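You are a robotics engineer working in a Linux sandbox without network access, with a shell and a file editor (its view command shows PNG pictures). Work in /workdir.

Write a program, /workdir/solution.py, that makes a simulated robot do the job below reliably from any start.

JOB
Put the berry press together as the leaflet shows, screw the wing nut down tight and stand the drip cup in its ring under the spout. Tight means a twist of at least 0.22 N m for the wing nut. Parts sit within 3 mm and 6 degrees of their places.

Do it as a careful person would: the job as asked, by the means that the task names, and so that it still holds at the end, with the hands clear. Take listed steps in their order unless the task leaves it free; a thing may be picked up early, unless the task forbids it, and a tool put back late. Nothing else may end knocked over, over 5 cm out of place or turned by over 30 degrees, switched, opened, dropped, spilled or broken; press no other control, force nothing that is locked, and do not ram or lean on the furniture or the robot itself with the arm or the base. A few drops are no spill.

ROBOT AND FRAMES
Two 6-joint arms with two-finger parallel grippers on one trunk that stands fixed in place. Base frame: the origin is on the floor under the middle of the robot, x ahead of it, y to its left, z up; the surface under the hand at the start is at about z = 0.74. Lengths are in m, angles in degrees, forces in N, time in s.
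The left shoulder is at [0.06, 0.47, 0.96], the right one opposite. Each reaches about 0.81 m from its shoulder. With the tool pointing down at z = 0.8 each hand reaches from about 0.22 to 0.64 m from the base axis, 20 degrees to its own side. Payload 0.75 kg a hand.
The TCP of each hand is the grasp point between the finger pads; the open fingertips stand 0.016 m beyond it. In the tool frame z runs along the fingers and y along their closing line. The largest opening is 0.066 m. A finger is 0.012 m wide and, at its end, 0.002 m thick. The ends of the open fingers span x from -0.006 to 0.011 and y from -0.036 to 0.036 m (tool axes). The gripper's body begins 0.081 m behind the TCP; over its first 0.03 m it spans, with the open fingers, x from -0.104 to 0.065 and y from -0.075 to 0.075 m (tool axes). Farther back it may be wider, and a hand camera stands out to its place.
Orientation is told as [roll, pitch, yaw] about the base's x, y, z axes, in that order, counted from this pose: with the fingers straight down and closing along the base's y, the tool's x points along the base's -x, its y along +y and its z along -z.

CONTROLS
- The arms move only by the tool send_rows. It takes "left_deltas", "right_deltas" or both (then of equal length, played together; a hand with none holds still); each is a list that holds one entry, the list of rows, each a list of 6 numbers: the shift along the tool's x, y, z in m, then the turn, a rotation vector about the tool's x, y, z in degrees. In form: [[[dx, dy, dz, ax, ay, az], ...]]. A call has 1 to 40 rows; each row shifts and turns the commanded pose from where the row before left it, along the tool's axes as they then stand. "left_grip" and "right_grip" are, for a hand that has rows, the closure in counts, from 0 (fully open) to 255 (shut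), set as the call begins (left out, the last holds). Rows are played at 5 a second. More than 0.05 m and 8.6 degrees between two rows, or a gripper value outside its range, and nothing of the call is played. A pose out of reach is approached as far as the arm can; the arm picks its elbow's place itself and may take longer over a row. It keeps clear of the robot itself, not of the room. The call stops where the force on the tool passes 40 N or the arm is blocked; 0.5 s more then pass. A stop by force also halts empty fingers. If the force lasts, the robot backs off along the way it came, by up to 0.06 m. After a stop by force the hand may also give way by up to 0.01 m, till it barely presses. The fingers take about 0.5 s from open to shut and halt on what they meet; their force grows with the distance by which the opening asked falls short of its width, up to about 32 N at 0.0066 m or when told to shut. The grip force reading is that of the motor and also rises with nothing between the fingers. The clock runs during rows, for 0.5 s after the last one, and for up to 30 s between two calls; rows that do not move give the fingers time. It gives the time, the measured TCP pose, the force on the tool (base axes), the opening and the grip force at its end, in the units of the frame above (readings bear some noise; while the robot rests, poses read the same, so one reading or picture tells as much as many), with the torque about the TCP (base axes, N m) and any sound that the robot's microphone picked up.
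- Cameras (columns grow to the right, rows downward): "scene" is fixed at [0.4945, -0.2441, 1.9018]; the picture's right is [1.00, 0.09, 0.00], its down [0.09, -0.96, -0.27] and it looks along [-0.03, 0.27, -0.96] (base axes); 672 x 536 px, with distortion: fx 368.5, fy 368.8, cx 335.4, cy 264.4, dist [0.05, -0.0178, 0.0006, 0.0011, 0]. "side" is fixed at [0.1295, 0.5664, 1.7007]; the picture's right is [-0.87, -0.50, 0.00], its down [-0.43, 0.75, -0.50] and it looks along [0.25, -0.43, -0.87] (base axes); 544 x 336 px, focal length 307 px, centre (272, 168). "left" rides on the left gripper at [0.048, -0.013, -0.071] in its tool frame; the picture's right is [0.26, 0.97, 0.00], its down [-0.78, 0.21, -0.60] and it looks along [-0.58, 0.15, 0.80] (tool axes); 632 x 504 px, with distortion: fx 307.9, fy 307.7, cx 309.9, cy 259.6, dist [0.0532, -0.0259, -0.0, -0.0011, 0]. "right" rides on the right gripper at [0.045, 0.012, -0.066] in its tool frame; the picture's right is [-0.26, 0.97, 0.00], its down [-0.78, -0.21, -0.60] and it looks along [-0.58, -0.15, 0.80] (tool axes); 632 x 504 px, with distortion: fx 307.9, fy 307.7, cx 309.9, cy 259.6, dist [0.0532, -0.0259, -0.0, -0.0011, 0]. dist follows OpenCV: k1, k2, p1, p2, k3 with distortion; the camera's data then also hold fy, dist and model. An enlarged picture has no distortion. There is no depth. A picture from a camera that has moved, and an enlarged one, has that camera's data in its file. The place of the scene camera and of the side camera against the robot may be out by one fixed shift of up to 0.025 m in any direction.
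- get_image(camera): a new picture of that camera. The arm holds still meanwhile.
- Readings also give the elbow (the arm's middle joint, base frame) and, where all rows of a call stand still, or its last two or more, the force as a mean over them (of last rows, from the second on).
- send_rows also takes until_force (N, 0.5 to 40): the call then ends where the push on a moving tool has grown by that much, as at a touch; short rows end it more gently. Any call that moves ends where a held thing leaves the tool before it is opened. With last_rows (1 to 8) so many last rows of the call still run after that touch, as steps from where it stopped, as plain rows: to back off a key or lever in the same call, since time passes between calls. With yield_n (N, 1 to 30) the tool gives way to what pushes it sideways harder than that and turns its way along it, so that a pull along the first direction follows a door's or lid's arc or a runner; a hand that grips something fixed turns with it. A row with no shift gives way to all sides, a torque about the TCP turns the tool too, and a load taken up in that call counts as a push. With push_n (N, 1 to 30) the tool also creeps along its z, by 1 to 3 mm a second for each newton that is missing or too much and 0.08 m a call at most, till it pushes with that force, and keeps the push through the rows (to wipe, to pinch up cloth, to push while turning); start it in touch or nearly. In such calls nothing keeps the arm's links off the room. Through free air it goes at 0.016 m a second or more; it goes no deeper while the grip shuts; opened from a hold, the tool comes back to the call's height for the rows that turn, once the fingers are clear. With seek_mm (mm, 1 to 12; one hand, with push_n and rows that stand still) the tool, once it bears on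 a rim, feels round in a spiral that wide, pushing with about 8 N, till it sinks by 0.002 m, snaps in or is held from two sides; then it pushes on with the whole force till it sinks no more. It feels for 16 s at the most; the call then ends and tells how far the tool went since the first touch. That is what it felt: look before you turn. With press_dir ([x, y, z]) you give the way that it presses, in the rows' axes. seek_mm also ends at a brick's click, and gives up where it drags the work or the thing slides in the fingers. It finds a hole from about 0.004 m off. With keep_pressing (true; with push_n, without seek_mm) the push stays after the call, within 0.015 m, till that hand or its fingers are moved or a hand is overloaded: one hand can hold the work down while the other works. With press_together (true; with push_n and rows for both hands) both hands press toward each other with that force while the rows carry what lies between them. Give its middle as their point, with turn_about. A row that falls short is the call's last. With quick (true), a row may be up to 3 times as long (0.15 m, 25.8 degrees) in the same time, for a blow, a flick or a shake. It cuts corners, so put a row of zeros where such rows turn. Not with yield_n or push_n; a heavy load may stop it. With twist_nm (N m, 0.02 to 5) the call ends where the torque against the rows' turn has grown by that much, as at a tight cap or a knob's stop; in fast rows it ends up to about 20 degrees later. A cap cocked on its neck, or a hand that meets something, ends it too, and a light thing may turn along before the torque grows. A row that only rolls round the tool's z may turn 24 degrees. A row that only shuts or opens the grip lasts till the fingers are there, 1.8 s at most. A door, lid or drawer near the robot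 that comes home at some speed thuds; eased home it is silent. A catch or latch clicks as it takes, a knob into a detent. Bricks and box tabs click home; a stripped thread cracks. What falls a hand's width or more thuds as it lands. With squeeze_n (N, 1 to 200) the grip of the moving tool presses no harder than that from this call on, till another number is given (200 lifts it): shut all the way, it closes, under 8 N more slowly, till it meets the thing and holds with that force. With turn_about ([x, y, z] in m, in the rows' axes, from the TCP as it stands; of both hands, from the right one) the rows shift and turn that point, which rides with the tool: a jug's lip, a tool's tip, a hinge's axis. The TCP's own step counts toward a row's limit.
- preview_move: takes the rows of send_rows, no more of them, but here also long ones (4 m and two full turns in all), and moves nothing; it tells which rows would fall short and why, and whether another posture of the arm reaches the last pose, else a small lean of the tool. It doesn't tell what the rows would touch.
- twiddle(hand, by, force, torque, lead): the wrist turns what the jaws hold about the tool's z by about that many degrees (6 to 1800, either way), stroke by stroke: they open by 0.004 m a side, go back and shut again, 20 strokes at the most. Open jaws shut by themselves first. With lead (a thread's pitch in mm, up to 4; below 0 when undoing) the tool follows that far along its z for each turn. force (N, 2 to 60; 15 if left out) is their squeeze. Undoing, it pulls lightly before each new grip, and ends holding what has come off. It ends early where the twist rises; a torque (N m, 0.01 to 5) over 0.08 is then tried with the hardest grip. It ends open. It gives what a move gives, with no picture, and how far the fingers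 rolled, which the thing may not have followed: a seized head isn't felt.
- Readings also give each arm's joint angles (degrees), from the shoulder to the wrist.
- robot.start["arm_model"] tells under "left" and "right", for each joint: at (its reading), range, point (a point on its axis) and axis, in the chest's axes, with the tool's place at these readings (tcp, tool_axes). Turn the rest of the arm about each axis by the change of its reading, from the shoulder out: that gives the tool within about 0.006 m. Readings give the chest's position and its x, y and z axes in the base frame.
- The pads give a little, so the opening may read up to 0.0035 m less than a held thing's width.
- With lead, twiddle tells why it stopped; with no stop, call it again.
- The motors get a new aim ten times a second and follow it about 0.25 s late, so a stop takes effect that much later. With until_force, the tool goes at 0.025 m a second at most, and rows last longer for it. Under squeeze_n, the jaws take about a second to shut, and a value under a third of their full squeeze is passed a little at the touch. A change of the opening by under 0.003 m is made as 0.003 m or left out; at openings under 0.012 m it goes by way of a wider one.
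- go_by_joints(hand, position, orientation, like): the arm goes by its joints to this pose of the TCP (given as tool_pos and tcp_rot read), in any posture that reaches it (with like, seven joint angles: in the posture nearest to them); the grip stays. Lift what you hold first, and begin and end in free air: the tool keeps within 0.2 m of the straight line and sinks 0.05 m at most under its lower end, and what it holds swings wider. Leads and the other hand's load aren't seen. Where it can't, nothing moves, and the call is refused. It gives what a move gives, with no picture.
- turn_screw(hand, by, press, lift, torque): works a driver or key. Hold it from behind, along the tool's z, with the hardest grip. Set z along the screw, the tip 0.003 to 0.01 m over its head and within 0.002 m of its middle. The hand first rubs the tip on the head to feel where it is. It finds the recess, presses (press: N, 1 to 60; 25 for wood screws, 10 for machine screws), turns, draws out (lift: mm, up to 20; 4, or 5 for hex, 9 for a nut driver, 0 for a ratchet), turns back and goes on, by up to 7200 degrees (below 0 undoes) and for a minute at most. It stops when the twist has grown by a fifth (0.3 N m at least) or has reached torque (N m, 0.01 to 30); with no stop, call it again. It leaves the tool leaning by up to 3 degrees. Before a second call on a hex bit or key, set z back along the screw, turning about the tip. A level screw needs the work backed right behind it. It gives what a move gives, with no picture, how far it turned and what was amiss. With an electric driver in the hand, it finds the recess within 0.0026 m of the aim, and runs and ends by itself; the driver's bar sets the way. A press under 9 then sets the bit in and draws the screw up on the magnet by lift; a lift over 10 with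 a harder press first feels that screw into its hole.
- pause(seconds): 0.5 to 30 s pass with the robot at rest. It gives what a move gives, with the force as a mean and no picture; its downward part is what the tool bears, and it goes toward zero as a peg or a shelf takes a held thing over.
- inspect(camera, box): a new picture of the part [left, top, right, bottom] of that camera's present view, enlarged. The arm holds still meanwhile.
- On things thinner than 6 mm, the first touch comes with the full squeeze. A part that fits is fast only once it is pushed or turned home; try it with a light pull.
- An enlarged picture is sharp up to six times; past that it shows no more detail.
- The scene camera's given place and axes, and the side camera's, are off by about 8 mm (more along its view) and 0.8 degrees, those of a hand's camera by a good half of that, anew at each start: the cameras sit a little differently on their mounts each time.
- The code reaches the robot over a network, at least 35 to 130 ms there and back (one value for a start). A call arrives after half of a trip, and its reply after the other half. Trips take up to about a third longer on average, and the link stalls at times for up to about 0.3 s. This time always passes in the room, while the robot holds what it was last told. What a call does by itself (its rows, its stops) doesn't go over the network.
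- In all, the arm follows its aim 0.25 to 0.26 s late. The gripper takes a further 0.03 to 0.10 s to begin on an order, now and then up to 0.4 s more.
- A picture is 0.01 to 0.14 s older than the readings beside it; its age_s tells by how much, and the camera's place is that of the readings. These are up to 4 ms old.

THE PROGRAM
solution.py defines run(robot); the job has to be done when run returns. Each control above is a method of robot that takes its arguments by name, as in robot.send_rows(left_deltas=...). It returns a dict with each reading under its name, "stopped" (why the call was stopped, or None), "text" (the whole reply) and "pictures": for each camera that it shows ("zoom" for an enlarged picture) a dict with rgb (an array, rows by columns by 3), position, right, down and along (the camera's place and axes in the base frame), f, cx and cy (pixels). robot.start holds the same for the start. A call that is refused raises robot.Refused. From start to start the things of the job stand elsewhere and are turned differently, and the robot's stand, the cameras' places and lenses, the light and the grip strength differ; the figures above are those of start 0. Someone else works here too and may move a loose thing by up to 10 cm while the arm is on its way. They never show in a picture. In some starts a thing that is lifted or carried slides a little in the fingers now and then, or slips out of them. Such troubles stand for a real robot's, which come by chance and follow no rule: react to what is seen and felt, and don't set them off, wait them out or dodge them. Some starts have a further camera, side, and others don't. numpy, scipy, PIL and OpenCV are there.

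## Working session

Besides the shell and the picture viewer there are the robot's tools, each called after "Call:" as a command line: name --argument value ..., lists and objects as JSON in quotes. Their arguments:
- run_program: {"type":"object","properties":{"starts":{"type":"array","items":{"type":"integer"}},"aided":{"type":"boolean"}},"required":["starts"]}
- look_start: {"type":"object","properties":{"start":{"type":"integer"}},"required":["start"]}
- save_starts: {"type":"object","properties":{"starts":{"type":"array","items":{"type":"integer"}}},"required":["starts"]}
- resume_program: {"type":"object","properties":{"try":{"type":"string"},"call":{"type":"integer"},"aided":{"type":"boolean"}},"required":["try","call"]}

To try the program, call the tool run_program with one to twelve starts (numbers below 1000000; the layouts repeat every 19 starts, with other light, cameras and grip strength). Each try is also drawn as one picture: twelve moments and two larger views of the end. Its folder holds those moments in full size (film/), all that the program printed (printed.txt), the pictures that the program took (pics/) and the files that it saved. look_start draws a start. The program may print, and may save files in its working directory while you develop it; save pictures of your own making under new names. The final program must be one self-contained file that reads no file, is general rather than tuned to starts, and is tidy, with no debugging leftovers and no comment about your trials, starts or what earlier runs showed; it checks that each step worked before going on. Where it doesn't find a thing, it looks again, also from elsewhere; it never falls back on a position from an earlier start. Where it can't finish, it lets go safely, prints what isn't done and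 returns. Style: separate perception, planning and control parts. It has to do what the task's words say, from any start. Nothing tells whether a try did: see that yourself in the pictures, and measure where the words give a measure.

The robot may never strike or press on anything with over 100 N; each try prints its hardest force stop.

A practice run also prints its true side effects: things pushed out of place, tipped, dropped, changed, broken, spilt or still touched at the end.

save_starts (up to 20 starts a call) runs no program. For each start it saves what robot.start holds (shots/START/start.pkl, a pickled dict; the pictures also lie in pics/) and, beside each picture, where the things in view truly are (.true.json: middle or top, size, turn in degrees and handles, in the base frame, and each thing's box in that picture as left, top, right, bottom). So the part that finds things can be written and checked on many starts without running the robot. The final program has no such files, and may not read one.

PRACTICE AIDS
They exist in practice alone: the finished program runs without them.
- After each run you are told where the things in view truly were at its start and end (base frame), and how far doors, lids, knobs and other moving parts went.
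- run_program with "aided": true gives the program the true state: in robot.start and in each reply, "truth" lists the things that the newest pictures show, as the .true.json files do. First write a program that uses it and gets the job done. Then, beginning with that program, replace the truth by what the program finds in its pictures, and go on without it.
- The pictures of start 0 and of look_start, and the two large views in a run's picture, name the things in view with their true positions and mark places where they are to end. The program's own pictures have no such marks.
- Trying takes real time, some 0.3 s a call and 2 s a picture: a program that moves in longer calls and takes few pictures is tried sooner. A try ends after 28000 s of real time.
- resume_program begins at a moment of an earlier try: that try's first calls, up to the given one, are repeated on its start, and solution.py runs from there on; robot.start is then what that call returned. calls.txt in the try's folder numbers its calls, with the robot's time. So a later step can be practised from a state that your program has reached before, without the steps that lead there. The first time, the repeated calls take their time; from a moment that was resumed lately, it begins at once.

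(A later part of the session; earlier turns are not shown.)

View /workdir/runs/030_start39/film.png

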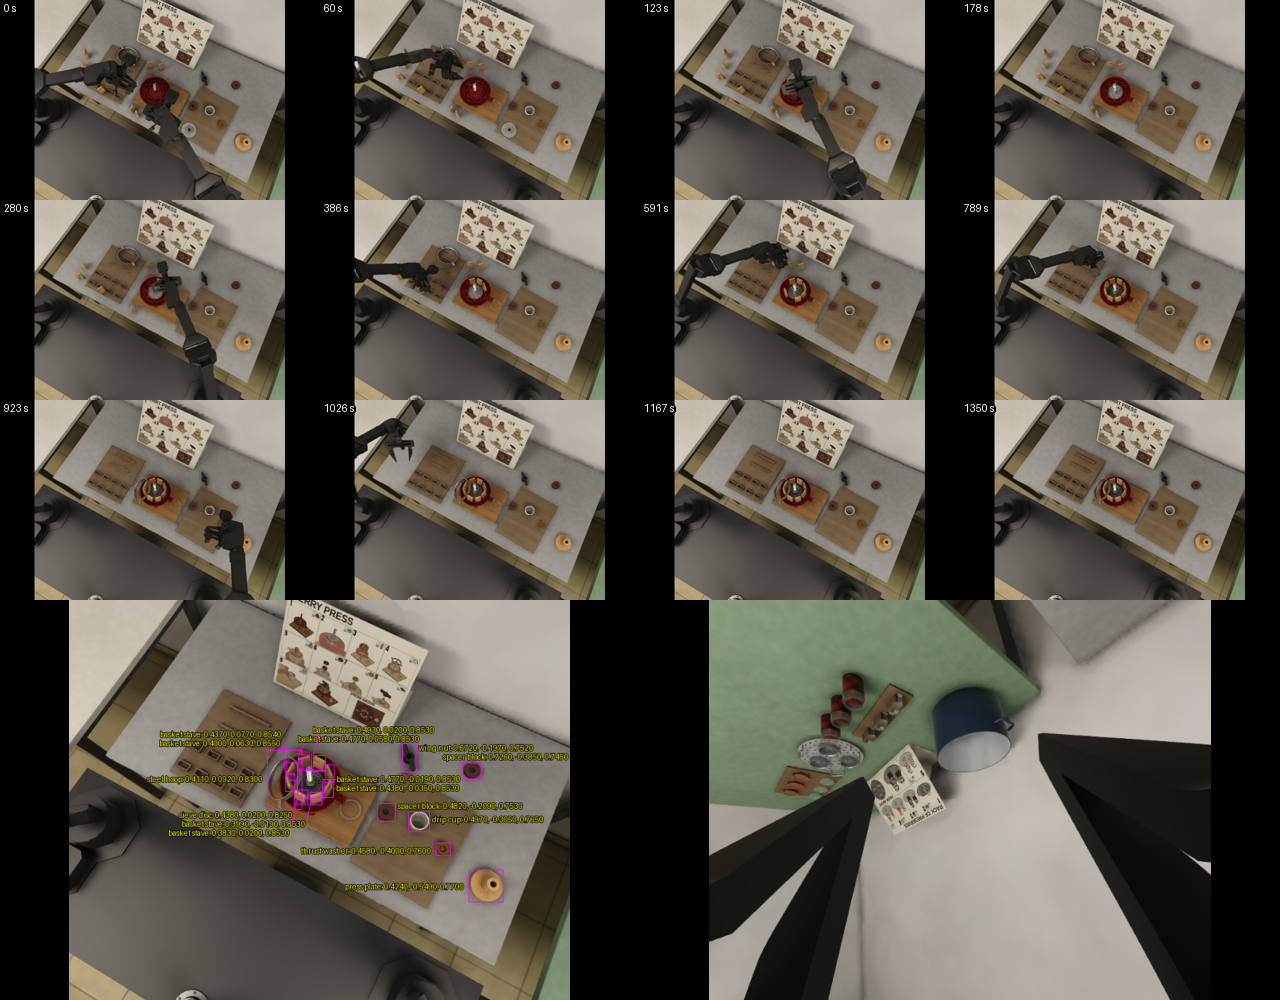

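```bash
cd /workdir; ls runs | tail -20; wc -l src/*.py; cat dev/lg.sh; ls dev
```

```text
024_start9
025_start9
026_start9
027_start19
027_start21
027_start22
027_start28
028_start14
028_start16
028_start18
028_start5
029_start23
029_start33
029_start35
029_start37
030_start24
030_start38
030_start39
030_start40
030_start41
    35 src/00_head.py
   263 src/10_geometry.py
    78 src/15_kinematics.py
   144 src/20_models.py
   372 src/30_vision.py
    28 src/32_mosaic.py
    46 src/35_calibration.py
   120 src/36_world.py
   140 src/37_detect.py
   210 src/38_eyes.py
    61 src/40_goals.py
   506 src/42_planner.py
   210 src/50_arm.py
   462 src/60_job.py
  2675 total
# lg.sh run from to : log lines between calls
awk -v a=${2:-0} -v b=${3:-99999} '{c=$2; gsub(/[c\]]/,"",c); if ($1 !~ /^\[[0-9]/) c=last; last=c; if (c+0>=a && c+0<=b) print}' /workdir/runs/$1*/log.txt | grep -vE "${4:-creep}" | sed -e 's/^\[[0-9]* /[/' -e 's/ None$//' | cut -c1-${W:-190}
__pycache__
a.png
armfit.py
armfit0.py
armfit2.py
armobs.pkl
b.png
baseD.pkl
baseD2.pkl
basefit.py
build.py
bundle.py
colors.py
cols.pkl
core.py
dbg.py
det.py
det0.png
det1.png
det10.png
det11.png
det12.png
det13.png
det14.png
det15.png
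det16.png
det17.png
det18.png
det2.png
det3.png
det4.png
det5.png
det6.png
det7.png
det8.png
det9.png
dimfit.py
dry.py
e_ahead.py
e_cal.py
e_crank.py
e_full.py
e_ins.py
e_mosaic.py
e_nut.py
e_parts.py
e_stack.py
e_step.py
e_zoom.py
e_zoom2.py
ed.py
exp.py
ff.py
fingerfit.py
fits.pkl
grid.py
hv.py
kin.py
lag.py
lag2.py
lg.sh
lib0.py
m.py
m0.png
m1.png
m2.png
m3.png
m4.png
mont.py
mos.py
mos0.pkl
mos1.pkl
mos10.pkl
mos11.pkl
mos12.pkl
mos13.pkl
mos14.pkl
mos15.pkl
mos16.pkl
mos17.pkl
mos18.pkl
mos2.pkl
mos3.pkl
mos4.pkl
mos5.pkl
mos6.pkl
mos7.pkl
mos8.pkl
mos9.pkl
pa.sh
partfit.py
pc.py
plan.py
reach.py
rect.py
remos.py
sfit.py
sn.py
stavefit.py
t.py
t2.py
t3.py
t4.py
top.py
tt.py
viz.py
why.py
world0.pkl
world1.pkl
world10.pkl
world11.pkl
world12.pkl
world13.pkl
world14.pkl
world15.pkl
world16.pkl
world17.pkl
world18.pkl
world2.pkl
world3.pkl
world4.pkl
world5.pkl
world6.pkl
world7.pkl
world8.pkl
world9.pkl
worlds.py
z2.py
z3.py
z4.py
```

```bash
cd /workdir; cat src/60_job.py
```

```text
# ======================================================================================
# Control: the steps of the job
# ======================================================================================

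PARKED = {"left": np.array([35, -30, 75, 0, 100, 0]) * DEG, "right": np.array([-35, -30, 75, 0, 100, 0]) * DEG}

FINAL_TWIST = 0.40  # N m: well over the leaflet's 0.22, and too little to drag the press along

SEARCH_POINTS = np.array([(x, y, TABLE_Z) for x, y in ((0.3, 0.1), (0.3, 0.45), (0.55, 0.5), (0.58, 0.2))])

TRIAL_SPOTS = [radius * MM * np.array([math.cos(2.4 * k), math.sin(2.4 * k)])
               for k, radius in enumerate((0, 0, 1, 1, 1.2, 1.4, 0, 1.6, 1.8, 2, 1, 2.2, 2.4, 2.6, 1.5, 2.8, 3, 3.2))]


class Job:
    def __init__(self, robot):
        self.arms = {hand: Arm(robot, hand) for hand in HANDS}
        self.eyes = Eyes(robot)
        self.world, self.planner, self.active = None, None, None
        self.goals, self.tight, self.troubles, self.searched = [], False, [], {}

    def travel(self, arm, q):
        """Moves an arm through free air, once the other is out of the way."""
        if self.active is not arm:
            self.park()
        self.active = arm
        if np.isnan(q).any():
            raise Trouble(f"the {arm.name} arm cannot reach")
        arm.follow(self.planner.route(arm, q))

    def park(self):
        """Takes the working arm out of the way and out of the scene camera's view."""
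        arm = self.active
        if arm is not None:
            if not arm.has_part():
                arm.held, end = None, self.planner.way_out(arm)
                if end is not None:
                    arm.through([end], free=False)
            arm.follow(self.planner.route(arm, PARKED[arm.name]))
            arm.anchor()
        self.active = None

    def prepare(self):
        """Clears the view, surveys the table and measures the errors of both arms."""
        if self.world is None:
            for arm in self.arms.values():
                arm.follow([arm.q - np.array([0, 8, 0, 0, 0, 0]) * DEG, PARKED[arm.name]])
            self.eyes.survey()
            self.world = self.eyes.world
            self.planner = Planner(self.world, {hand: arm.kin for hand, arm in self.arms.items()})
        for arm in self.arms.values():
            arm.calibration = self.world.calibration
            self.calibrate(arm)
        for hand, arm in self.arms.items():
            arm.kin = self.planner.kinematics[hand] = arm.kin.with_limits(arm.offsets, arm.offsets)
        self.eyes.settle_survey()
        self.goals = [goal for step in leaflet_goals(self.world.press) for goal in self.planner.hardest_first(step)]
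        return True

    def calibrate(self, arm):
        """Looks at the press from three different postures, and from more if it is hard to make out."""
        visited, good = [], 0
        for distances in ((0.30, 0.26, 0.28), (0.24, 0.33)):
            looks = []
            for distance in distances:
                visited.append(self.planner.new_vantage(arm, apply(self.world.press, DISH_FLOOR * Z), distance, visited))
                self.travel(arm, visited[-1])
                looks.append((self.eyes.hand_view(arm), copy.copy(arm)))
            self.eyes.learn_mount(arm, [view for view, _ in looks])
            for view, then in looks:
                then.camera = arm.camera
                good += self.eyes.calibrate(then, view)
                log("offsets", arm.name, r1(arm.offsets, 1 / DEG), r1(then.q, 1 / DEG, 0))  #D
            if good >= 2:
                return
        raise Trouble(f"the {arm.name} hand's camera does not find the press")

    def approach(self, plan, parts):
        """Has a chain of holds planned for one of the parts, and goes over it with a hand near that part.

        Returns the chain, or None if there is none.
        """
        chain, planner = plan(parts), self.planner.stretched()
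        for _ in range(4):
            if chain is None:
                break
            log("=====", describe(chain))  #D
            take = chain[0]
            arm, part, tool = self.arms[take.hand], take.site, take.tool(take.pose)
            self.travel(arm, planner.stand_off(arm, take))
            part.fresh = False
            self.eyes.see_part(arm, part, neighbours=True)
            chain = plan([part], [arm.name], tool) or plan(parts)
            if chain and (chain[0].hand, chain[0].site) == (arm.name, part):
                take = chain[0]
                near = shifted(take.tool(take.pose), 1.2 * APPROACH * take.room)
                if (np.linalg.norm(step_between(tool, near)[3:]) > 25 * DEG
                        or planner.line_gap(arm, near, take.opening) < 2 * MM):
                    self.travel(arm, planner.stand_off(arm, take))
                log("chain", describe(chain))  #D
                return chain
        return None

    def reach(self, take):
        """Brings the fingers to just in front of a part, after a last look at it; returns the tool's pose on it."""
        arm, part = self.arms[take.hand], take.site
        relative = inverse(part.T) @ take.pose
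        arm.set_opening(take.opening)
        arm.through([shifted(take.tool(take.pose), share * APPROACH * take.room) for share in (1.2, 1)], 20 * MM)
        self.eyes.see_part(arm, part)
        check_truth(self, part, "near")  #D
        tool = take.tool(part.T @ relative)
        arm.through([shifted(tool, distance * MM * take.room) for distance in (30, 18)])
        arm.through([shifted(tool, 6 * MM * take.room)])
        return tool

    def drag(self, hold):
        """Hooks a fingertip into a part and slides it along the table."""
        arm, part, shift = self.arms[hold.hand], hold.site, hold.lift[0]
        tool = self.reach(hold)
        hooked = shifted(tool, -HOOK_DEPTH * Z)
        log("drag from", r1(arm.miss(tool, FINGERTIP)), r1(arm.force, 1), r1(arm.q, 1 / DEG), r1(hold.lift[0]))  #D
        arm.through([tool, hooked], 4 * MM, free=False)
        log("hooked", r1(arm.miss(tool, FINGERTIP)), r1(arm.force, 1))  #D
        snap("hooked", self.eyes.hand_view(arm), [])  #D
        arm.through([shifted(hooked, shift)], 5 * MM, free=False)
        log("dragged", r1(arm.miss(shifted(tool, shift), FINGERTIP)), r1(arm.force, 1))  #D
        snap("dragged", self.eyes.hand_view(arm), [])  #D
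        arm.through([shifted(tool, shift + APPROACH * Z)], free=False)
        self.survey(part.kind)
        if any(np.linalg.norm(other.middle - part.middle) < 10 * MM for other in self.world.loose(part.kind)):
            raise Trouble(f"the {part.kind.name} has not followed the fingertips")

    def pick(self, take):
        """Takes up a part."""
        arm, part = self.arms[take.hand], take.site
        part.T = take.pose
        tool = self.reach(take)
        arm.through([tool], free=False)
        log("at part", r1(arm.pose[:3, :3].T @ arm.miss(tool, PAD)))  #D
        arm.close(take.width, 12 if part.kind is CUP else 200)
        log("closed", r1([arm.opening, take.width]))  #D
        if not -4.5 * MM < arm.opening - take.width < 3 * MM:
            arm.set_opening(take.opening)
            arm.through([shifted(tool, APPROACH * take.room)], free=False)
            self.world.letdowns.append(part)
            raise Trouble(f"the fingers did not close on the {part.kind.name}")
        arm.held, arm.grasp, arm.pinch = part, pinched(part, inverse(part.T) @ arm.pose, take.grasp), take.width
        arm.through([shifted(tool, step) for step in take.lift], free=False)

    def sight(self, arm, put):
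        """Looks at the held part and the press; returns the part's seat as it appears to this arm."""
        for _ in range(2):
            view = self.eyes.hand_view(arm)
            held = self.eyes.see_held(arm, view)
            press = self.eyes.see_press(arm, view) if put.site.in_press else None
            keep_look(self, arm, view, press)  #D
            if press is None:
                return put.pose
            if held and press.quality > 0.5:
                return press.T @ inverse(self.world.press) @ put.pose
            if held and press.seen < 0.05:
                return put.pose
        raise Trouble(f"the {arm.held.kind.name} and its place cannot be made out")

    def hover(self, arm, put):
        """Carries the held part to the start of its approach; returns its seat as seen from there."""
        first = put.site.approach[0]
        self.travel(arm, arm.kin.solve(arm.holding_at(shifted(put.pose, first), 8 * MM)))
        arm.through([arm.holding_at(shifted(put.pose, first))])
        return self.sight(arm, put)

    def feel_in(self, arm, put, seat):
        """Tries spots round the seat, lightly, till the part passes the rim; returns the seat where it did."""
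        entry = put.site.entry
        for k, aside in enumerate(TRIAL_SPOTS):
            spot = seat @ frame([*aside, 0])
            for height in (6, 3, 1) if k % 3 == 0 else (3, 1):
                arm.through([arm.holding_at(spot, entry + height * MM)])
            log("try", k, off(arm, seat))  #D
            if arm.lower(spot, max(entry - 11 * MM, -3 * MM)) < entry - min(6 * MM, 0.6 * entry):
                log("in", k, off(arm, seat))  #D
                return spot
            arm.through([arm.holding_at(spot, entry + (6 if k % 3 < 2 else 10) * MM)], 4 * MM, free=False)
            if k % 3 == 2:
                seat = self.sight(arm, put)
        raise Trouble(f"the {arm.held.kind.name} does not go in")

    def insert(self, arm, put, seat):
        """Takes the held part from the start of its approach down onto its seat."""
        goal = put.site
        arm.through([arm.holding_at(shifted(seat, shift)) for shift in goal.approach[:-1]])
        arm.through([arm.holding_at(shifted(seat, goal.approach[-1]))])
        seat = self.sight(arm, put)
        checkpoint(self, goal.name, put=put, seat=seat)  #D
        if goal.in_press:
            seat = self.feel_in(arm, put, seat)
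            for _ in range(3):
                if arm.height_over(seat) > 9 * MM:
                    arm.lower(seat, 4 * MM, 12 * MM)
        height = arm.lower(seat, -3 * MM if goal.in_press else -24 * MM)
        log("down", off(arm, seat))  #D
        if goal.in_press and height > np.clip(goal.entry - 10 * MM, 7 * MM, 18 * MM):
            raise Trouble(f"the {goal.kind.name} does not go all the way down")
        if height < -15 * MM:
            raise Trouble(f"nothing bears the {goal.kind.name} there")
        arm.through([arm.holding_at(seat, height - 1 * MM)], free=False)

    def put(self, put, goal):
        """Leaves the held part where planned. If it has moved in the fingers, its way to the goal is planned anew."""
        arm = self.arms[put.hand]
        for _ in range(3):
            seat = self.hover(arm, put)
            slip = step_between(put.grasp @ frame(PAD), arm.grasp @ frame(PAD))
            log("slip", rs(slip))  #D
            if np.linalg.norm(slip[:3]) < 4 * MM and np.linalg.norm(slip[3:]) < 5 * DEG:
                break
            planned, put = put, self.planner.plan_held(arm, goal) or put
            log("anew", describe([put]))  #D
            if put is planned:
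                break
        else:
            seat = self.hover(arm, put)
        try:
            self.insert(arm, put, seat)
        except Trouble:
            arm.through([arm.holding_at(shifted(seat, shift)) for shift in put.site.approach[::-1]], free=False)
            raise
        self.let_go(arm, put)

    def let_go(self, arm, put):
        part, goal, tool = arm.held, put.site, arm.aimed_pose
        part.T = put.pose if goal.in_press else self.world.rest(part.kind, arm.held_pose, 9 * Z)
        part.placed, part.fresh, arm.held, goal.part = goal.in_press, False, None, part
        arm.set_opening(put.opening)
        arm.through([shifted(tool, APPROACH * put.room)], free=False)
        if goal.in_press and not self.eyes.sits(arm, part):
            self.inspect(arm, goal)

    def inspect(self, arm, goal):
        """Looks from elsewhere at a part that was not seen to sit. If it then turns up loose, its goal is open again."""
        part, visited = goal.part, [arm.q]
        for _ in range(2):
            visited.append(self.planner.new_vantage(arm, part.middle, 0.2, visited))
            self.travel(arm, visited[-1])
            if self.eyes.sits(arm, part):
                return
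        log("DOUBT", goal.name)  #D
        part.placed = False
        self.survey()
        if sum(other.kind is part.kind for other in self.world.parts) == part.kind.count:
            goal.part = None
            raise Trouble(f"the {part.kind.name} has not stayed in its place")
        part.placed, goal.doubtful = True, True
        self.world.parts.append(part)

    def run_down(self, arm, crank, nut):
        """Cranks the nut down its thread till about a turn is left; returns its foot as it appears to this arm."""
        T = self.eyes.see_nut(arm, nut)
        angle = heading(T) + 90 * DEG
        angle += math.pi * (np.dot([math.cos(angle), math.sin(angle), 0], crank.axes[:, 2]) < 0)
        for rise in (40, 22, 0):
            arm.through([crank.tool(T[:3, 3] + rise * MM * Z, angle)], free=rise > 0)
        for _ in range(9):
            turns = min((nut.T[2, 3] - self.world.press[2, 3] - STACK_TOP - 2.2 * MM) / PITCH, 1)
            if turns < 0.1:
                return T[:3, 3]
            shares = np.linspace(0, turns, math.ceil(36 * turns) + 1)[1:]
            arm.through([crank.tool(T[:3, 3] - share * PITCH * Z, angle - share * 2 * math.pi) for share in shares],
                        10 * MM, free=False)
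            if turns < 1:
                return T[:3, 3] - turns * PITCH * Z
            T = self.eyes.see_nut(arm, nut)
            if abs(wrap(angle - 12 * DEG - heading(T), math.pi)) > 35 * DEG:
                raise Trouble("the wing nut has not followed the fingertips")
        raise Trouble("the wing nut does not go down its thread")

    def draw_tight(self, arm, crank, foot, friction):
        """Pushes the wing on in short steps, each from where the fingertips have got to, till the twist is high enough."""
        bias, swing = friction
        twist, spun, before = 0.0, 0.0, apply(arm.pose, FINGERTIP) - foot
        for _ in range(110):
            lever_arm = apply(arm.pose, FINGERTIP) - foot
            angle, radius = math.atan2(lever_arm[1], lever_arm[0]), np.linalg.norm(lever_arm[:2])
            ahead = np.array([math.sin(angle), -math.cos(angle), 0])
            twist = radius * ((bias - arm.force) @ ahead - abs(swing @ ahead))
            spun, before = spun + (lever_arm - before) @ ahead / crank.RADIUS, lever_arm
            log("  draw", round(angle / DEG), round(spun / DEG), r1([radius, lever_arm[2]]), "twist", round(twist, 2), r1(arm.force, 1), r1(arm.miss(arm.aimed_pose, FINGERTIP)))  #D
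            if twist > FINAL_TWIST:
                return
            if spun > 2.2 * 2 * math.pi or np.linalg.norm(arm.miss(arm.aimed_pose, FINGERTIP)) > 75 * MM:
                break
            stray = crank.tip(foot - Z * PITCH * min(spun / (2 * math.pi), 1), angle) - foot - lever_arm
            stride = 6.5 * MM if twist < 0.15 else (6.5 - 3.5 * abs(unit(swing) @ ahead)) * MM
            arm.through([shifted(arm.aimed_pose, stride * ahead + 0.5 * stray)], free=False)
        raise Trouble("the wing nut does not get tight")

    def tighten(self, nut):
        """Screws the nut down with the shut fingertips behind one of its wings."""
        crank = self.planner.crank(nut.T[:3, 3])
        arm = self.arms[crank.hand]
        over = crank.tool(nut.T[:3, 3] + 40 * MM * Z, math.atan2(*(nut.T[:3, 3] - arm.kin.shoulder)[1::-1]))
        self.travel(arm, arm.kin.solve(over))
        arm.set_opening(0)
        friction = arm.friction()
        try:
            self.draw_tight(arm, crank, self.run_down(arm, crank, nut), friction)
        finally:
            eased = shifted(arm.pose, 4 * MM * unit(np.cross(Z, arm.pose[:3, 3] - nut.middle)))
            arm.through([eased], free=False)
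            arm.through([shifted(eased, 40 * MM * Z), over], free=False)
        self.eyes.see_nut(arm, nut)
        if nut.T[2, 3] - self.world.press[2, 3] > STACK_TOP + 2 * MM:
            raise Trouble("the wing nut is stuck above the washer")
        self.tight = True
        self.survey()
        return True

    def next_goal(self, kind):
        return next(goal for goal in self.goals if goal.kind is kind and goal.part is None)

    def carry(self, parts, planner, away=()):
        """Takes one of the parts one stage on its way; tells whether there was a way."""
        goal = self.next_goal(parts[0].kind)
        chain = self.approach(functools.partial(planner.plan, goal, away=away), parts)
        if chain:
            self.pick(chain[0])
            self.put(chain[1], goal)
        return bool(chain)

    def pull(self, parts):
        """Drags one of the parts into reach; tells whether there was a way."""
        chain = self.approach(self.planner.drag, parts)
        if chain:
            self.drag(chain[0])
        return bool(chain)

    def fetch(self, parts, away=()):
        """Moves one of the parts on; tells whether there was a way. For a far one the arm stretches, or drags it."""
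        means = [lambda: self.carry(parts, self.planner.stretched(), away), lambda: self.pull(parts)]
        if len(self.troubles) % 2:
            means.reverse()
        return self.carry(parts, self.planner, away) or any(attempt() for attempt in means)

    def make_room(self, parts, goal):
        """Carries off a part that may be in the way; tells whether there was one."""
        others, points = self.planner.in_the_way(parts, goal)
        return any(self.carry([other], self.planner, points) for other in others[:4])

    def find(self, kind):
        """The loose parts of a kind. If none is known, looks again from above and then with the hands' cameras."""
        if not self.world.loose(kind):
            self.survey(kind)
        for arm, point in itertools.product(self.arms.values(), SEARCH_POINTS):
            if self.world.loose(kind):
                break
            with contextlib.suppress(Trouble):
                side, visited = np.sign(arm.kin.shoulder[1]), self.searched.setdefault((arm.name, *point), [])
                visited.append(self.planner.new_vantage(arm, point * [1, side, 1], 0.3, visited))
                self.travel(arm, visited[-1])
                arm.set_opening(FULL_OPENING)
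                self.eyes.search(arm, kind)
        if not self.world.loose(kind):
            raise Missing(f"no {kind.name} is to be found")
        return self.world.loose(kind)

    def advance(self, goal):
        """Makes one move toward a goal; tells whether it is met."""
        if goal.part is None:
            parts = self.find(goal.kind)
            if not (self.fetch(parts) or self.make_room(parts, goal)):
                raise Missing(f"no {goal.kind.name} can be brought to its place")
        return goal.part is not None

    def look_ahead(self):
        """Gets a part out from behind the press while it can still be reached; tells whether all is done that can be."""
        return not any(self.fetch([part], [self.world.press[:3, 3]]) for part in self.planner.shadowed(self.goals))

    def recover(self, direct):
        """Gets back to a known state: a held part is built in, or else put down and the table looked over again."""
        arm = self.active
        if arm is not None and arm.has_part():
            goal = self.next_goal(arm.held.kind)
            put = self.planner.plan_held(arm, goal, direct and goal is next(g for g in self.goals if g.part is None))
            if put is None:
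                raise Trouble(f"there is no place for the {goal.kind.name}")
            self.put(put, goal)
            if put.site is goal:
                return
        if self.world is not None:
            self.survey()

    def survey(self, wanted=None):
        """Clears the view and looks the table over again."""
        self.park()
        before = self.world.press
        self.eyes.survey(wanted)
        for goal in self.goals:
            goal.seat = self.world.press @ inverse(before) @ goal.seat

    def persist(self, name, step, tries):
        """Repeats a step till it tells that it is done, and recovers from trouble on the way."""
        self.troubles, upset = [], False
        for _ in range(tries):
            try:
                if upset:
                    self.recover(direct=len(self.troubles) % 2)
                upset = False
                if step():
                    return
            except (Trouble, np.linalg.LinAlgError) as trouble:
                print(f"{name}: {trouble}")
                log("TROUBLE", name, trouble)  #D
                self.troubles, upset = self.troubles + [trouble], True
                if sum(isinstance(earlier, Missing) for earlier in self.troubles) == 3:
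                    break
        raise Trouble(f"{name} did not work out")

    def assemble(self):
        self.persist("looking round", self.prepare, 3)
        checkpoint(self, "ready")  #D
        with contextlib.suppress(Trouble):
            self.persist("looking ahead", self.look_ahead, 8)
        for goal in self.goals:
            log("#####", goal.name)  #D
            self.persist(goal.name, functools.partial(self.advance, goal), 20)
            if goal.kind is NUT:
                checkpoint(self, "nut on")  #D
                self.persist("tightening", functools.partial(self.tighten, goal.part), 5)

    def finish(self):
        """Sets down what a hand still holds, takes the hands clear and tells what is not done."""
        for _ in range(2):
            with contextlib.suppress(Trouble):
                if self.active is not None and self.active.has_part():
                    self.recover(direct=False)
        with contextlib.suppress(Trouble):
            self.park()
        undone = [goal.name for goal in self.goals if goal.part is None] if self.goals else ["all steps"]
        undone += ["tightening the wing nut"] * (not self.tight)
        unsure = [goal.name for goal in self.goals if goal.doubtful]
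        print("Not done: " + ", ".join(undone) if undone else "The press is together, the nut is tight, the cup is in its ring.")
        if unsure:
            print("Built in, but not seen to sit: " + ", ".join(unsure))


def pinched(part, touch, planned):
    """The tool's pose in a part's frame once the fingers have squared and centred the part between them."""
    if part.kind.fold:
        touch = turned_about(touch, apply(touch, PAD), turn_vector(turn_between(touch[:3, 1], planned[:3, 1])))
    across = touch[:3, 1]
    return shifted(touch, across * (across @ (apply(planned, PAD) - apply(touch, PAD))))


def run(robot):
    job = Job(robot)
    try:
        job.assemble()
    except Trouble as trouble:
        print(f"Giving up: {trouble}")
    finally:
        job.finish()
```

```bash
cd /workdir; cat src/00_head.py src/50_arm.py src/40_goals.py src/20_models.py
```

```text
"""Assembles the berry press with two arms.

The program has four parts: geometry and part models, perception (model fitting in the
pictures), planning (grasps, reach, clearance, regrasps) and control (arm motion and the
steps of the leaflet). Lengths are in metres, angles in radians unless a name says degrees.
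"""
import contextlib
import copy
import functools
import itertools
import math

import cv2
import numpy as np
from numpy.lib.stride_tricks import sliding_window_view
from scipy.linalg import block_diag
from scipy.optimize import linprog
from scipy.spatial import ConvexHull
from scipy.spatial.transform import Rotation

cv2.setNumThreads(1)

MM = 0.001
DEG = math.pi / 180
X, Y, Z = np.eye(3)
TABLE_Z = 0.74
HANDS = ("left", "right")


class Trouble(Exception):
    """A step did not work out; the caller looks again and retries or gives up."""


class Missing(Trouble):
    """No part of a kind is to be found or within reach."""
# ======================================================================================
# Control: moving one arm
# ======================================================================================

class Arm:
    """Moves one arm along paths of true joint angles.

    The joints are soft and stick, so each motor is aimed a little ahead of its joint:
    by half its dead band toward where it is going, and by a learnt sag.
    """

    HALF_BAND = np.array([0.08, 0.75, 0.40, 0.25, 0.18, 0.22]) * DEG

    def __init__(self, robot, name):
        self.robot, self.name = robot, name
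        self.kin = Kinematics(robot.start["arm_model"][name], robot.start["chest position"])
        self.calibration, self.limits = None, (self.kin.low + 1.7 * DEG, self.kin.high - 1.7 * DEG)
        self._note(robot.start)
        self.command, self.aim = self.read_pose, self.kin.solve(self.read_pose)
        self.camera = self.given_camera = inverse(self.read_pose) @ camera_frame(robot.start["pictures"][name])
        self.sag, self.side, self.adrift = np.zeros(6), np.zeros(6), False
        self.held, self.grasp, self.pinch = None, None, 0.0

    def _note(self, reply):
        self.read_pose = tool_frame(reply[self.name + "_tool_pos"], reply[self.name + "_tcp_rot"])
        self.opening, self.force = reply[self.name + "_width"], np.array(reply[self.name + "_contact_force"])
        self.joint_readings = list(reply[self.name + "_joint angles"])

    def picture(self):
        """A picture of the hand's camera. Its data also tell where the arm has come to rest."""
        picture = self.robot.get_image(camera=self.name)["pictures"][self.name]
        check_creep(self, picture)  #D
        self.read_pose = camera_frame(picture) @ inverse(self.given_camera)
        return picture

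    @property
    def offsets(self):
        return np.zeros(6) if self.calibration is None else self.calibration.offsets[self.name]

    @property
    def q(self):
        fine = self.kin.solve(self.read_pose)
        return (self.kin.joints(self.joint_readings) if np.isnan(fine).any() else fine) + self.offsets

    @property
    def pose(self):
        return self.kin.forward(self.q)

    @property
    def aimed_q(self):
        return self.aim + self.offsets

    @property
    def aimed_pose(self):
        return self.kin.forward(self.aimed_q)

    @property
    def held_pose(self):
        return self.pose @ inverse(self.grasp)

    def _send(self, commands, rest, **options):
        rows = []
        for T in commands:
            step, self.command = inverse(self.command) @ T, T
            rows.append([*step[:3, 3].tolist(), *(turn_vector(step[:3, :3]) / DEG).tolist()])
        rows += [[0.0] * 6] * rest
        for first in range(0, len(rows), 40):
            try:
                reply = self.robot.send_rows(**{self.name + "_deltas": [rows[first:first + 40]]}, **options)
            except self.robot.Refused as refusal:
                self._resync()
                raise Trouble(f"the {self.name} arm refused a move: {refusal}") from refusal
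            self._note(reply)
            if reply["stopped"] or "out of reach" in reply["text"]:
                log("STOP", reply["text"][:400])  #D
                self._resync()
                raise Trouble(f"the {self.name} arm stopped: {reply['stopped'] or 'out of reach'}")

    def _resync(self):
        """Takes up the command from where the arm is, after it has not done what was sent."""
        self.command, self.aim = self.read_pose, self.q - self.offsets
        self.sag, self.side, self.adrift = np.zeros(6), np.zeros(6), True

    def anchor(self):
        """Makes the command exactly known again after a stop, by an absolute move on the spot in free air."""
        if self.adrift:
            angles = Rotation.from_matrix(self.command[:3, :3] @ TOOL_DOWN).as_euler("xyz", degrees=True)
            before = self.read_pose  #D
            with contextlib.suppress(self.robot.Refused):
                self._note(self.robot.go_by_joints(hand=self.name, position=self.command[:3, 3].tolist(),
                                                   orientation=angles.tolist(), like=self.joint_readings))
                self.adrift = False
            log("anchor", rs(step_between(before, self.read_pose)), rs(step_between(self.command, self.read_pose)))  #D

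    def follow(self, path, stride=30 * MM, free=True, rest=3):
        """Goes through a list of joint vectors, at most a stride for each row.

        In free air the arm learns its sag from where it ends, and on a long way also shortly before.
        """
        path = np.asarray(path) - self.offsets
        if np.isnan(path).any():
            raise Trouble(f"the {self.name} arm cannot reach")
        rows = self._paced(self.aim, path, stride)
        if free and len(rows) * stride > 0.2:
            self._play(rows[:-3], free, rest)
            rows = self._paced(self.aim, rows[-3:], stride)
        self._play(rows, free, rest)

    def _play(self, rows, free, rest):
        commands, anchor = [], self.q - self.offsets if free else self.aim
        for q in rows:
            going = np.abs(q - anchor) > 0.12 * DEG
            self.side, anchor = np.where(going, np.sign(q - anchor), self.side), np.where(going, q, anchor)
            commands.append(self.kin.forward(np.clip(q + self.sag + self.side * self.HALF_BAND, *self.limits)))
        self.aim = rows[-1]
        self._send(self._within_limits(commands), rest)
        if free:
            miss = self.aimed_q - self.q
            if np.linalg.norm(self.miss(self.aimed_pose, PAD)) > 14 * MM: log("  miss", self.name, r1(self.miss(self.aimed_pose, PAD)), r1(miss, 1 / DEG), r1(self.sag, 1 / DEG), r1(self.q, 1 / DEG, 0))  #D
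            if np.linalg.norm(self.miss(self.aimed_pose, PAD)) > 55 * MM:
                self._resync()
                raise Trouble(f"the {self.name} arm did not get there")
            self.sag = np.clip(self.sag + 0.7 * miss, -3.5 * DEG, 3.5 * DEG)

    def _paced(self, start, path, stride):
        """Joint vectors, one for each row, that start and end gently."""
        fine = [start]
        for q in path:
            count = int(np.abs(q - fine[-1]).max() / (3 * DEG)) + 1
            fine += list(np.linspace(fine[-1], q, count + 1)[1:])
        fine = np.array(fine)
        places = np.array([self.kin.forward(q)[:3, 3] for q in fine])
        lengths = np.maximum(np.linalg.norm(np.diff(places, axis=0), axis=1),
                             np.abs(np.diff(fine, axis=0)).max(1) * 0.2) + 1e-9
        marks = np.r_[0, np.cumsum(lengths)]
        speeds = np.ones(math.ceil(marks[-1] / stride) + (marks[-1] > stride))
        speeds[[0, -1]] = 0.5
        wanted = np.cumsum(speeds) / speeds.sum() * marks[-1]
        return np.stack([np.interp(wanted, marks, joint) for joint in fine.T], 1)

    def _within_limits(self, commands):
        """Splits the steps that are longer than a row may be."""
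        result = []
        for T in commands:
            last = result[-1] if result else self.command
            step = step_between(last, T)
            count = int(max(np.linalg.norm(step[:3]) / (48 * MM), np.linalg.norm(step[3:]) / (8.4 * DEG))) + 1
            result += [moved(last, step * (k + 1) / count) for k in range(count)]
        return result

    def straight(self, poses):
        """Whether the joints can follow a dense row of poses."""
        path = self.kin.solve(np.array(poses))
        return np.all(np.abs(np.diff(path, axis=0)) < 30 * DEG) and self.kin.margin(path[1:]).min() > -2 * DEG

    def through(self, poses, stride=12 * MM, free=True, rest=3):
        """Goes on straight lines through the poses."""
        fine = [self.aimed_pose]
        for T in poses:
            fine += between(fine[-1], T, 8 * MM)
        if not self.straight(fine):
            raise Trouble(f"the {self.name} arm cannot reach")
        self.follow(self.kin.solve(np.array(fine[1:])), stride, free, rest)

    def miss(self, T, point):
        """How far a point that rides with the tool is from where it would be at pose T."""
        return apply(self.pose, point) - apply(T, point)

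    def friction(self):
        """Feels in free air what the joints add to the force reading: its mean, and its swing with the way of moving."""
        start, forces = self.aimed_pose, []
        outward = unit((start[:3, 3] - self.kin.shoulder) * [1, 1, 0])
        for distance in (-12, 3, 9, -5, -11):
            self.through([shifted(start, distance * MM * outward)], free=False)
            forces.append(self.force)
        log("friction", r1(forces, 1))  #D
        return np.mean(forces[1:], axis=0), (np.sum(forces[3:], axis=0) - np.sum(forces[1:3], axis=0)) / 4

    def has_part(self):
        return self.held is not None and self.opening > max(self.pinch - 5 * MM, 0.5 * MM)

    def holding_at(self, seat, height=0.0):
        """The tool's pose that holds the part at a height over a seat."""
        return shifted(seat, height * Z) @ self.grasp

    def height_over(self, seat):
        return self.held_pose[2, 3] - seat[2, 3]

    def lower(self, seat, bottom, stride=4 * MM):
        """Lowers the held part step by step toward a height over a seat, till something bears it.

        Returns the height that it has reached.
        """
        aimed, unloaded = (self.aimed_pose @ inverse(self.grasp) - seat)[2, 3], self.force[2]
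        for height in np.linspace(aimed, bottom, max(1, math.ceil((aimed - bottom) / stride)) + 1)[1:]:
            self.through([self.holding_at(seat, height)], stride / 2, free=False)
            lag, load = self.height_over(seat) - height, self.force[2] - unloaded
            log("   lower", r1([height, lag]), round(load, 1))  #D
            if lag > 6 * MM or (lag > 2.5 * MM and load > 6):
                break
        return self.height_over(seat)

    def set_opening(self, opening):
        counts = int(np.clip(round(255 * (1 - opening / FULL_OPENING)), 0, 255))
        self._send([], 3, **{self.name + "_grip": counts})

    def close(self, width, force=200):
        """Shuts the fingers on a part, the last millimetres gently."""
        self.set_opening(width + 4 * MM)
        self._send([], 7, squeeze_n=force, **{self.name + "_grip": 255})
# ======================================================================================
# Planning: where the parts go
# ======================================================================================

class Goal:
    """A place for a part: its seat, and the height over the seat at which it first meets a rim.

    approach leads from free air to just over that rim, in mm along the seat's x and above the rim.
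    Free spots, where a part is left only for a while, have no name.
    """

    def __init__(self, name, kind, seat, entry=0.0, approach=((0, 22), (0, 19), (0, 11))):
        self.name, self.kind, self.seat, self.entry = name, kind, seat, entry
        self.approach = [out * MM * seat[:3, 0] + (entry + up * MM) * Z for out, up in approach]
        self.in_press, self.part, self.doubtful = name is not None, None, False
        self.turns = WASHER.turns if kind is NUT and self.in_press else kind.turns

    def way(self):
        """The displacements from its seat that the part goes through."""
        return [frame(shift) for shift in (self.approach[0] + 8 * MM * Z, *self.approach, Z * self.entry / 2)]


class Crank:
    """The circle on which the shut fingertips push a wing of the nut round, with the tool's axes kept as they are."""

    RADIUS, LEVEL = 36 * MM, 12 * MM

    def __init__(self, hand, axes):
        self.hand, self.axes = hand, axes

    def tip(self, foot, angle):
        """The fingertips' place at an angle round the nut, whose foot is at the given point."""
        return foot + [self.RADIUS * math.cos(angle), self.RADIUS * math.sin(angle), self.LEVEL]

    def tool(self, foot, angle):
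        return frame(self.tip(foot, angle) - self.axes @ FINGERTIP, self.axes)


def free_spot(kind, seat):
    return Goal(None, kind, seat, approach=((0, 42), (0, 22), (0, 14)))


def leaflet_goals(press):
    """The steps of the leaflet, in order. The goals within one step may be met in any order."""
    def on_spindle(name, kind, height):
        return Goal(name, kind, press @ upright((0, 0, height)), SPINDLE_TOP - height)

    pockets = [press @ upright((0, 0, 0), k * math.pi / 4) @ upright((POCKET_RADIUS, 0, DISH_FLOOR)) for k in range(8)]
    hub = DISH_FLOOR + SIEVE.height
    stack = hub + PLATE.height + SPACER.height * np.arange(3)
    return [[on_spindle("sieve disc", SIEVE, DISH_FLOOR)],
            [Goal(f"stave {k + 1}", STAVE, seat, POCKET_TOP - DISH_FLOOR, ((10, 22), (0, 19), (0, 11)))
             for k, seat in enumerate(pockets)],
            [Goal("hoop", HOOP, press @ upright((0, 0, DISH_FLOOR + SHOULDER)), STAVE.height - SHOULDER,
                  ((0, 69), (0, 19), (0, 11)))],
            [on_spindle("press plate", PLATE, hub)],
            [on_spindle("lower spacer block", SPACER, stack[0])],
            [on_spindle("upper spacer block", SPACER, stack[1])],
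            [on_spindle("thrust washer", WASHER, stack[2])],
            [on_spindle("wing nut", NUT, THREAD_START)],
            [Goal("drip cup", CUP, press @ upright((RING_X, 0, BOARD_TOP)), 5 * MM, ((22, 25), (22, 7), (0, 7)))]]
# ======================================================================================
# Models of the press, its parts and the gripper (sizes in mm, as the cameras see them)
# ======================================================================================

# The press frame lies on the table under the spindle, with x toward the spout.
POCKET_RADIUS, POCKET_TOP, DISH_FLOOR = 55 * MM, 88.3 * MM, 74 * MM
SPINDLE_TOP, RING_X, BOARD_TOP = 206.4 * MM, 132.8 * MM, 18 * MM
THREAD_START, STACK_TOP, PITCH = 198 * MM, 186 * MM, 2 * MM  # the way of the nut
SHOULDER = 60 * MM  # the height on a stave at which the hoop rests


def press_shape():
    red = [tube(85.5, 89.6, 79.3, 93)] + [box((88, 111.3), ys, (72.1, 85.8)) for ys in ((11.2, 13.8), (-13.8, -11.2))]
    for k in range(8):
        red += [box(xs, ys, (73, 88.3), k * math.pi / 4)
                for xs, ys in (((44.65, 47.75), (-19.3, 19.3)), ((62.25, 65.35), (-19.3, 19.3)),
                               ((47.75, 62.25), (16.2, 19.3)), ((47.75, 62.25), (-19.3, -16.2)))]
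    steel = [tube(0, 7.9, 119, 204), tube(0, 6.5, 202, 206.4), tube(28.1, 31.6, 17.8, 22.8, 132.8)]
    hidden = [tube(0, 85.5, 70, 74), tube(0, 8, 74, 120), box((80, 111), (-11, 11), (71, 73))]

    def keep(p):
        at_spout = (p[:, 0] > 80) & (p[:, 0] < 91) & (np.abs(p[:, 1]) < 16)
        return ~at_spout & (np.abs(p[:, 2] - 119) > 1) & (np.abs(p[:, 2] - 204) > 0.1)

    return Shape({"red": red, "steel": steel, "wood": [box((-104.1, 178.8), (-104, 104), (0, 17.8))], None: hidden},
                 4 * MM, keep)


PRESS = press_shape()
PRESS_BULK = Shape({None: [box((-104, 179), (-104, 104), (0, 18)), tube(0, 66, 18, 70), tube(0, 89, 68, 74),
                           tube(85, 90, 70, 93), tube(44.5, 68, 70, 88), box((85, 112), (-14, 14), (70, 86)),
                           tube(0, 8, 70, 206), tube(28, 31.6, 18, 23, 132.8)]})
RACK = Shape({"tray": [box((-127.5, 127.5), (-160.7, 160.7), (0, 8))]
              + [box((-75.3, 75.3), (y - 4, y + 4), (8, 18)) for y in (43.7, 113.5)]
              + [box((x - 20.6, x + 20.6), (y - 11.8, y + 11.8), (8, 20))
                 for x in (-93.4, -31.1, 31.1, 93.4) for y in (-55.7, -125.9)]}, 6 * MM)
TRAY = Shape({"tray": [box((-124.7, 124.7), (-160.9, 160.9), (0, 8))], None: [tube(0, 13, 8, 16, 87, 5)]}, 6 * MM)
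LEAFLET = Shape({"paper": [Block(np.array([(x, y + back, z) for x in (-210, 210) for y, z in ((0, 1), (150, 261))
                                           for back in (0, 4)]) * MM)],
                 None: [box((-210, 210), (4, 190), (0, 3))]}, 8 * MM, lambda p: p[:, 2] < 130)


def stave_shape():
    def block(*levels):
        return Block(np.array([(x * a, y * b, z) for a, b, z in levels for x in (-1, 1) for y in (-1, 1)]) * MM)
    return Shape({"wood": [block((6, 15, 0), (7, 16, 1.1), (7, 16, 60)),
                           block((3.05, 16, 59), (3.05, 16, 75), (1.05, 14, 78))]}, 2 * MM)


def barred(colour, ring, xs, half_width, zs):
    """A ring with two opposite bars along x."""
    bars = [box(np.multiply(xs, side), (-half_width, half_width), zs) for side in (-1, 1)]
    return Shape({colour: [ring] + bars}, 2.5 * MM)


def circle(radius, z, count=12):
    angles = np.linspace(0, 2 * math.pi, count, endpoint=False)
    return np.c_[radius * np.cos(angles), radius * np.sin(angles), np.full(count, z)]


class Kind:
    """A sort of part. Its frame lies in the middle of its foot, with z up as it is built in.

    pinches lists where the finger pads may take it: (point in mm, closing direction in
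    degrees or None for any, width in mm, extra cost). bore is the radius in mm of the hole at its
    top, by which it can be dragged. fold is its symmetry about z, 0 if round. leans are the ways
    in which it may lie.
    """

    def __init__(self, name, count, fold, shape, pinches, bore=0.0, leans=()):
        self.name, self.count, self.fold, self.shape, self.pinches = name, count, fold, shape, pinches
        self.turns = np.array([upright((0, 0, 0), yaw * DEG) for yaw in range(0, 360, 180 if fold else 15)])
        self.postures = [[turn(Z * yaw * DEG) for yaw in (range(0, 180, 12) if fold else [0])]]
        self.postures += [[turn(Z * yaw * DEG) @ turn(lean * DEG) for yaw in range(0, 360, 12)] for lean in leans]
        self.height = shape.corners[:, 2].max()
        self.hooks = circle((bore - 5) * MM, self.height, 12 if bore else 0)
        self.radius = np.hypot(*shape.corners[:, :2].T).max()
        self.colour = shape.colours[0]
        self.points = np.vstack([shape.corners] + [solid.edges(9 * MM)[:, :3] for solid in shape.solids])


SIEVE = Kind("sieve disc", 1, 0, Shape({"steel": [tube(0, 42, 2.9, 3), tube(8.4, 13, 2.95, 22)]}, 2.5 * MM),
             [((0, 0, 15), None, 26, 0)], 8.4)
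STAVE = Kind("stave", 8, 2, stave_shape(),
             [((0, 0, 52), 0, 14, 0), ((0, 0, 36), 0, 14, 0.3), ((0, 0, 72), 0, 6, 0.6), ((0, 0, 12), 0, 14, 1.5),
              ((0, 0, 50), 90, 32, 1.0), ((0, 0, 32), 90, 32, 1.3), ((0, 0, 12), 90, 32, 1.8), ((0, 0, 68), 90, 32, 2.0)],
             leans=(90 * Y, 70 * Y, 50 * Y, 90 * X, 68 * X))
HOOP = Kind("hoop", 1, 2, barred("steel", tube(60.8, 64.5, 0, 13.6), (63, 87.7), 5.8, (1, 12.8)),
            [((x, 0, 8), 90, 12, 0) for x in (77, -77)]
            + [(turn(Z * yaw * DEG) @ (62.6, 0, 8), yaw, 3.7, 2.0) for yaw in (45, 90, 135, 225, 270, 315)])
LUGS = Shape({"steel": HOOP.shape.solids[1:]}, 2.5 * MM, lambda p: np.abs(p[:, 0]) > 66)
PLATE = Kind("press plate", 1, 0, Shape({"wood": [tube(0, 44, 0, 14), tube(8.5, 17, 13, 60)]}, 2.5 * MM),
             [((0, 0, 50), None, 34, 0)], 8.5)
SPACER = Kind("spacer block", 2, 0, Shape({"brown": [tube(9, 25, 0, 11)]}, 2 * MM), [((0, 0, 8.5), None, 50, 0)], 9)
WASHER = Kind("thrust washer", 1, 0, Shape({"brass": [tube(8.8, 18, 0, 8)]}, 2 * MM), [((0, 0, 7), None, 36, 0)], 8.8)
NUT = Kind("wing nut", 1, 2, barred("black", tube(8.4, 16, 0, 24), (14, 45), 5.1, (7.7, 22.5)),
           [((0, 0, 15), 90 + askew, 32, (askew / 50) ** 2) for askew in (0, 15, -15, 30, -30, 42, -42)]
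           + [((x, 0, 15), 90, 10.2, 1.0) for x in (33, -33)], 8.4)
CUP = Kind("drip cup", 1, 0, Shape({"pale": [tube(23.8, 27, 1.8, 33.5), tube(0, 25, 0, 3)]}, 2.5 * MM),
           [((0, 0, 24), None, 54, 0), ((25.4, 0, 29), 0, 3.2, 5.0)])
KINDS = (SIEVE, STAVE, HOOP, PLATE, SPACER, WASHER, NUT, CUP)

# The gripper, in the tool frame. PAD is the middle of the patch that holds a part.
PAD, FINGERTIP = np.array([3.5, 0, 9]) * MM, np.array([3.6, 0, 16]) * MM
FULL_OPENING, FOREARM_RADIUS = 66 * MM, 38 * MM
BULGES = np.array([(53, 0, -82), (-104, 0, -116), (0, 66, -88), (0, -66, -88)]) * MM


def finger_blocks(opening, side):
    """The wedge at the end of a finger and the thick part behind it."""
    def block(*levels):
        return Block(np.array([(x, side * (opening / MM / 2 + y), z) for xs, ys, z in levels
                               for x in xs for y in ys]) * MM)
    knee = ((-19.9, 18.9), (5.1, 24.5), -36)
    return block(((-1.2, 8.5), (0, 1.7), 16), knee), block(knee, ((-27, 29), (6, 26.5), -44), ((-27, 29), (7, 26.5), -74))


@functools.lru_cache(maxsize=64)
def fingers(opening_mm):
    """Both fingers at an opening, for finding them in a picture and for what they hide."""
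    wedges, stems = zip(*(finger_blocks(opening_mm * MM, side) for side in (-1, 1)))
    return Shape({"black": list(wedges), None: list(stems)}, 1.5 * MM, lambda p: p[:, 2] > -22)


@functools.lru_cache(maxsize=256)
def hand_balls(opening_mm):
    """Balls that stand for the whole hand in clearance checks: middles and radii."""
    def lattice(xs, ys, zs, radius):
        return [(*point, radius) for point in itertools.product(xs, ys, zs)]

    balls = []
    for z in (16, 12, 7, 1, -6, -14, -23, -33, -44, -56, -68):
        x0, x1, y0, y1 = (np.interp(-z, (-16, 36, 46, 74), values) for values in
                          ((-1.2, -19.9, -27, -27), (8.5, 18.9, 28, 28), (0, 5.1, 6, 7), (1.7, 24.5, 26, 26)))
        radius = (16 - z) * 0.05
        ys = np.linspace(y0 + radius / 2, y1 - radius / 2, 2 if z > -10 else 3) + opening_mm / 2
        balls += lattice(np.linspace(x0 + radius / 2, x1 - radius / 2, 3 if z > -10 else 5), [*ys, *-ys], [z], radius)
    balls += lattice((-11, 11), np.linspace(-66, 66, 10), (-88,), 18)
    balls += lattice((-22, 22), (-12, 12), (-100, -122), 20)
    balls += lattice((34, 53), (-12, 12), (-82,), 17)
    balls += lattice((-58, -78, -98), (-12, 12), (-122,), 26)
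    balls += lattice((0,), (0,), (-150, -175, -200), 42)
    balls = np.array(balls) * MM
    return balls[:, :3], balls[:, 3]
```

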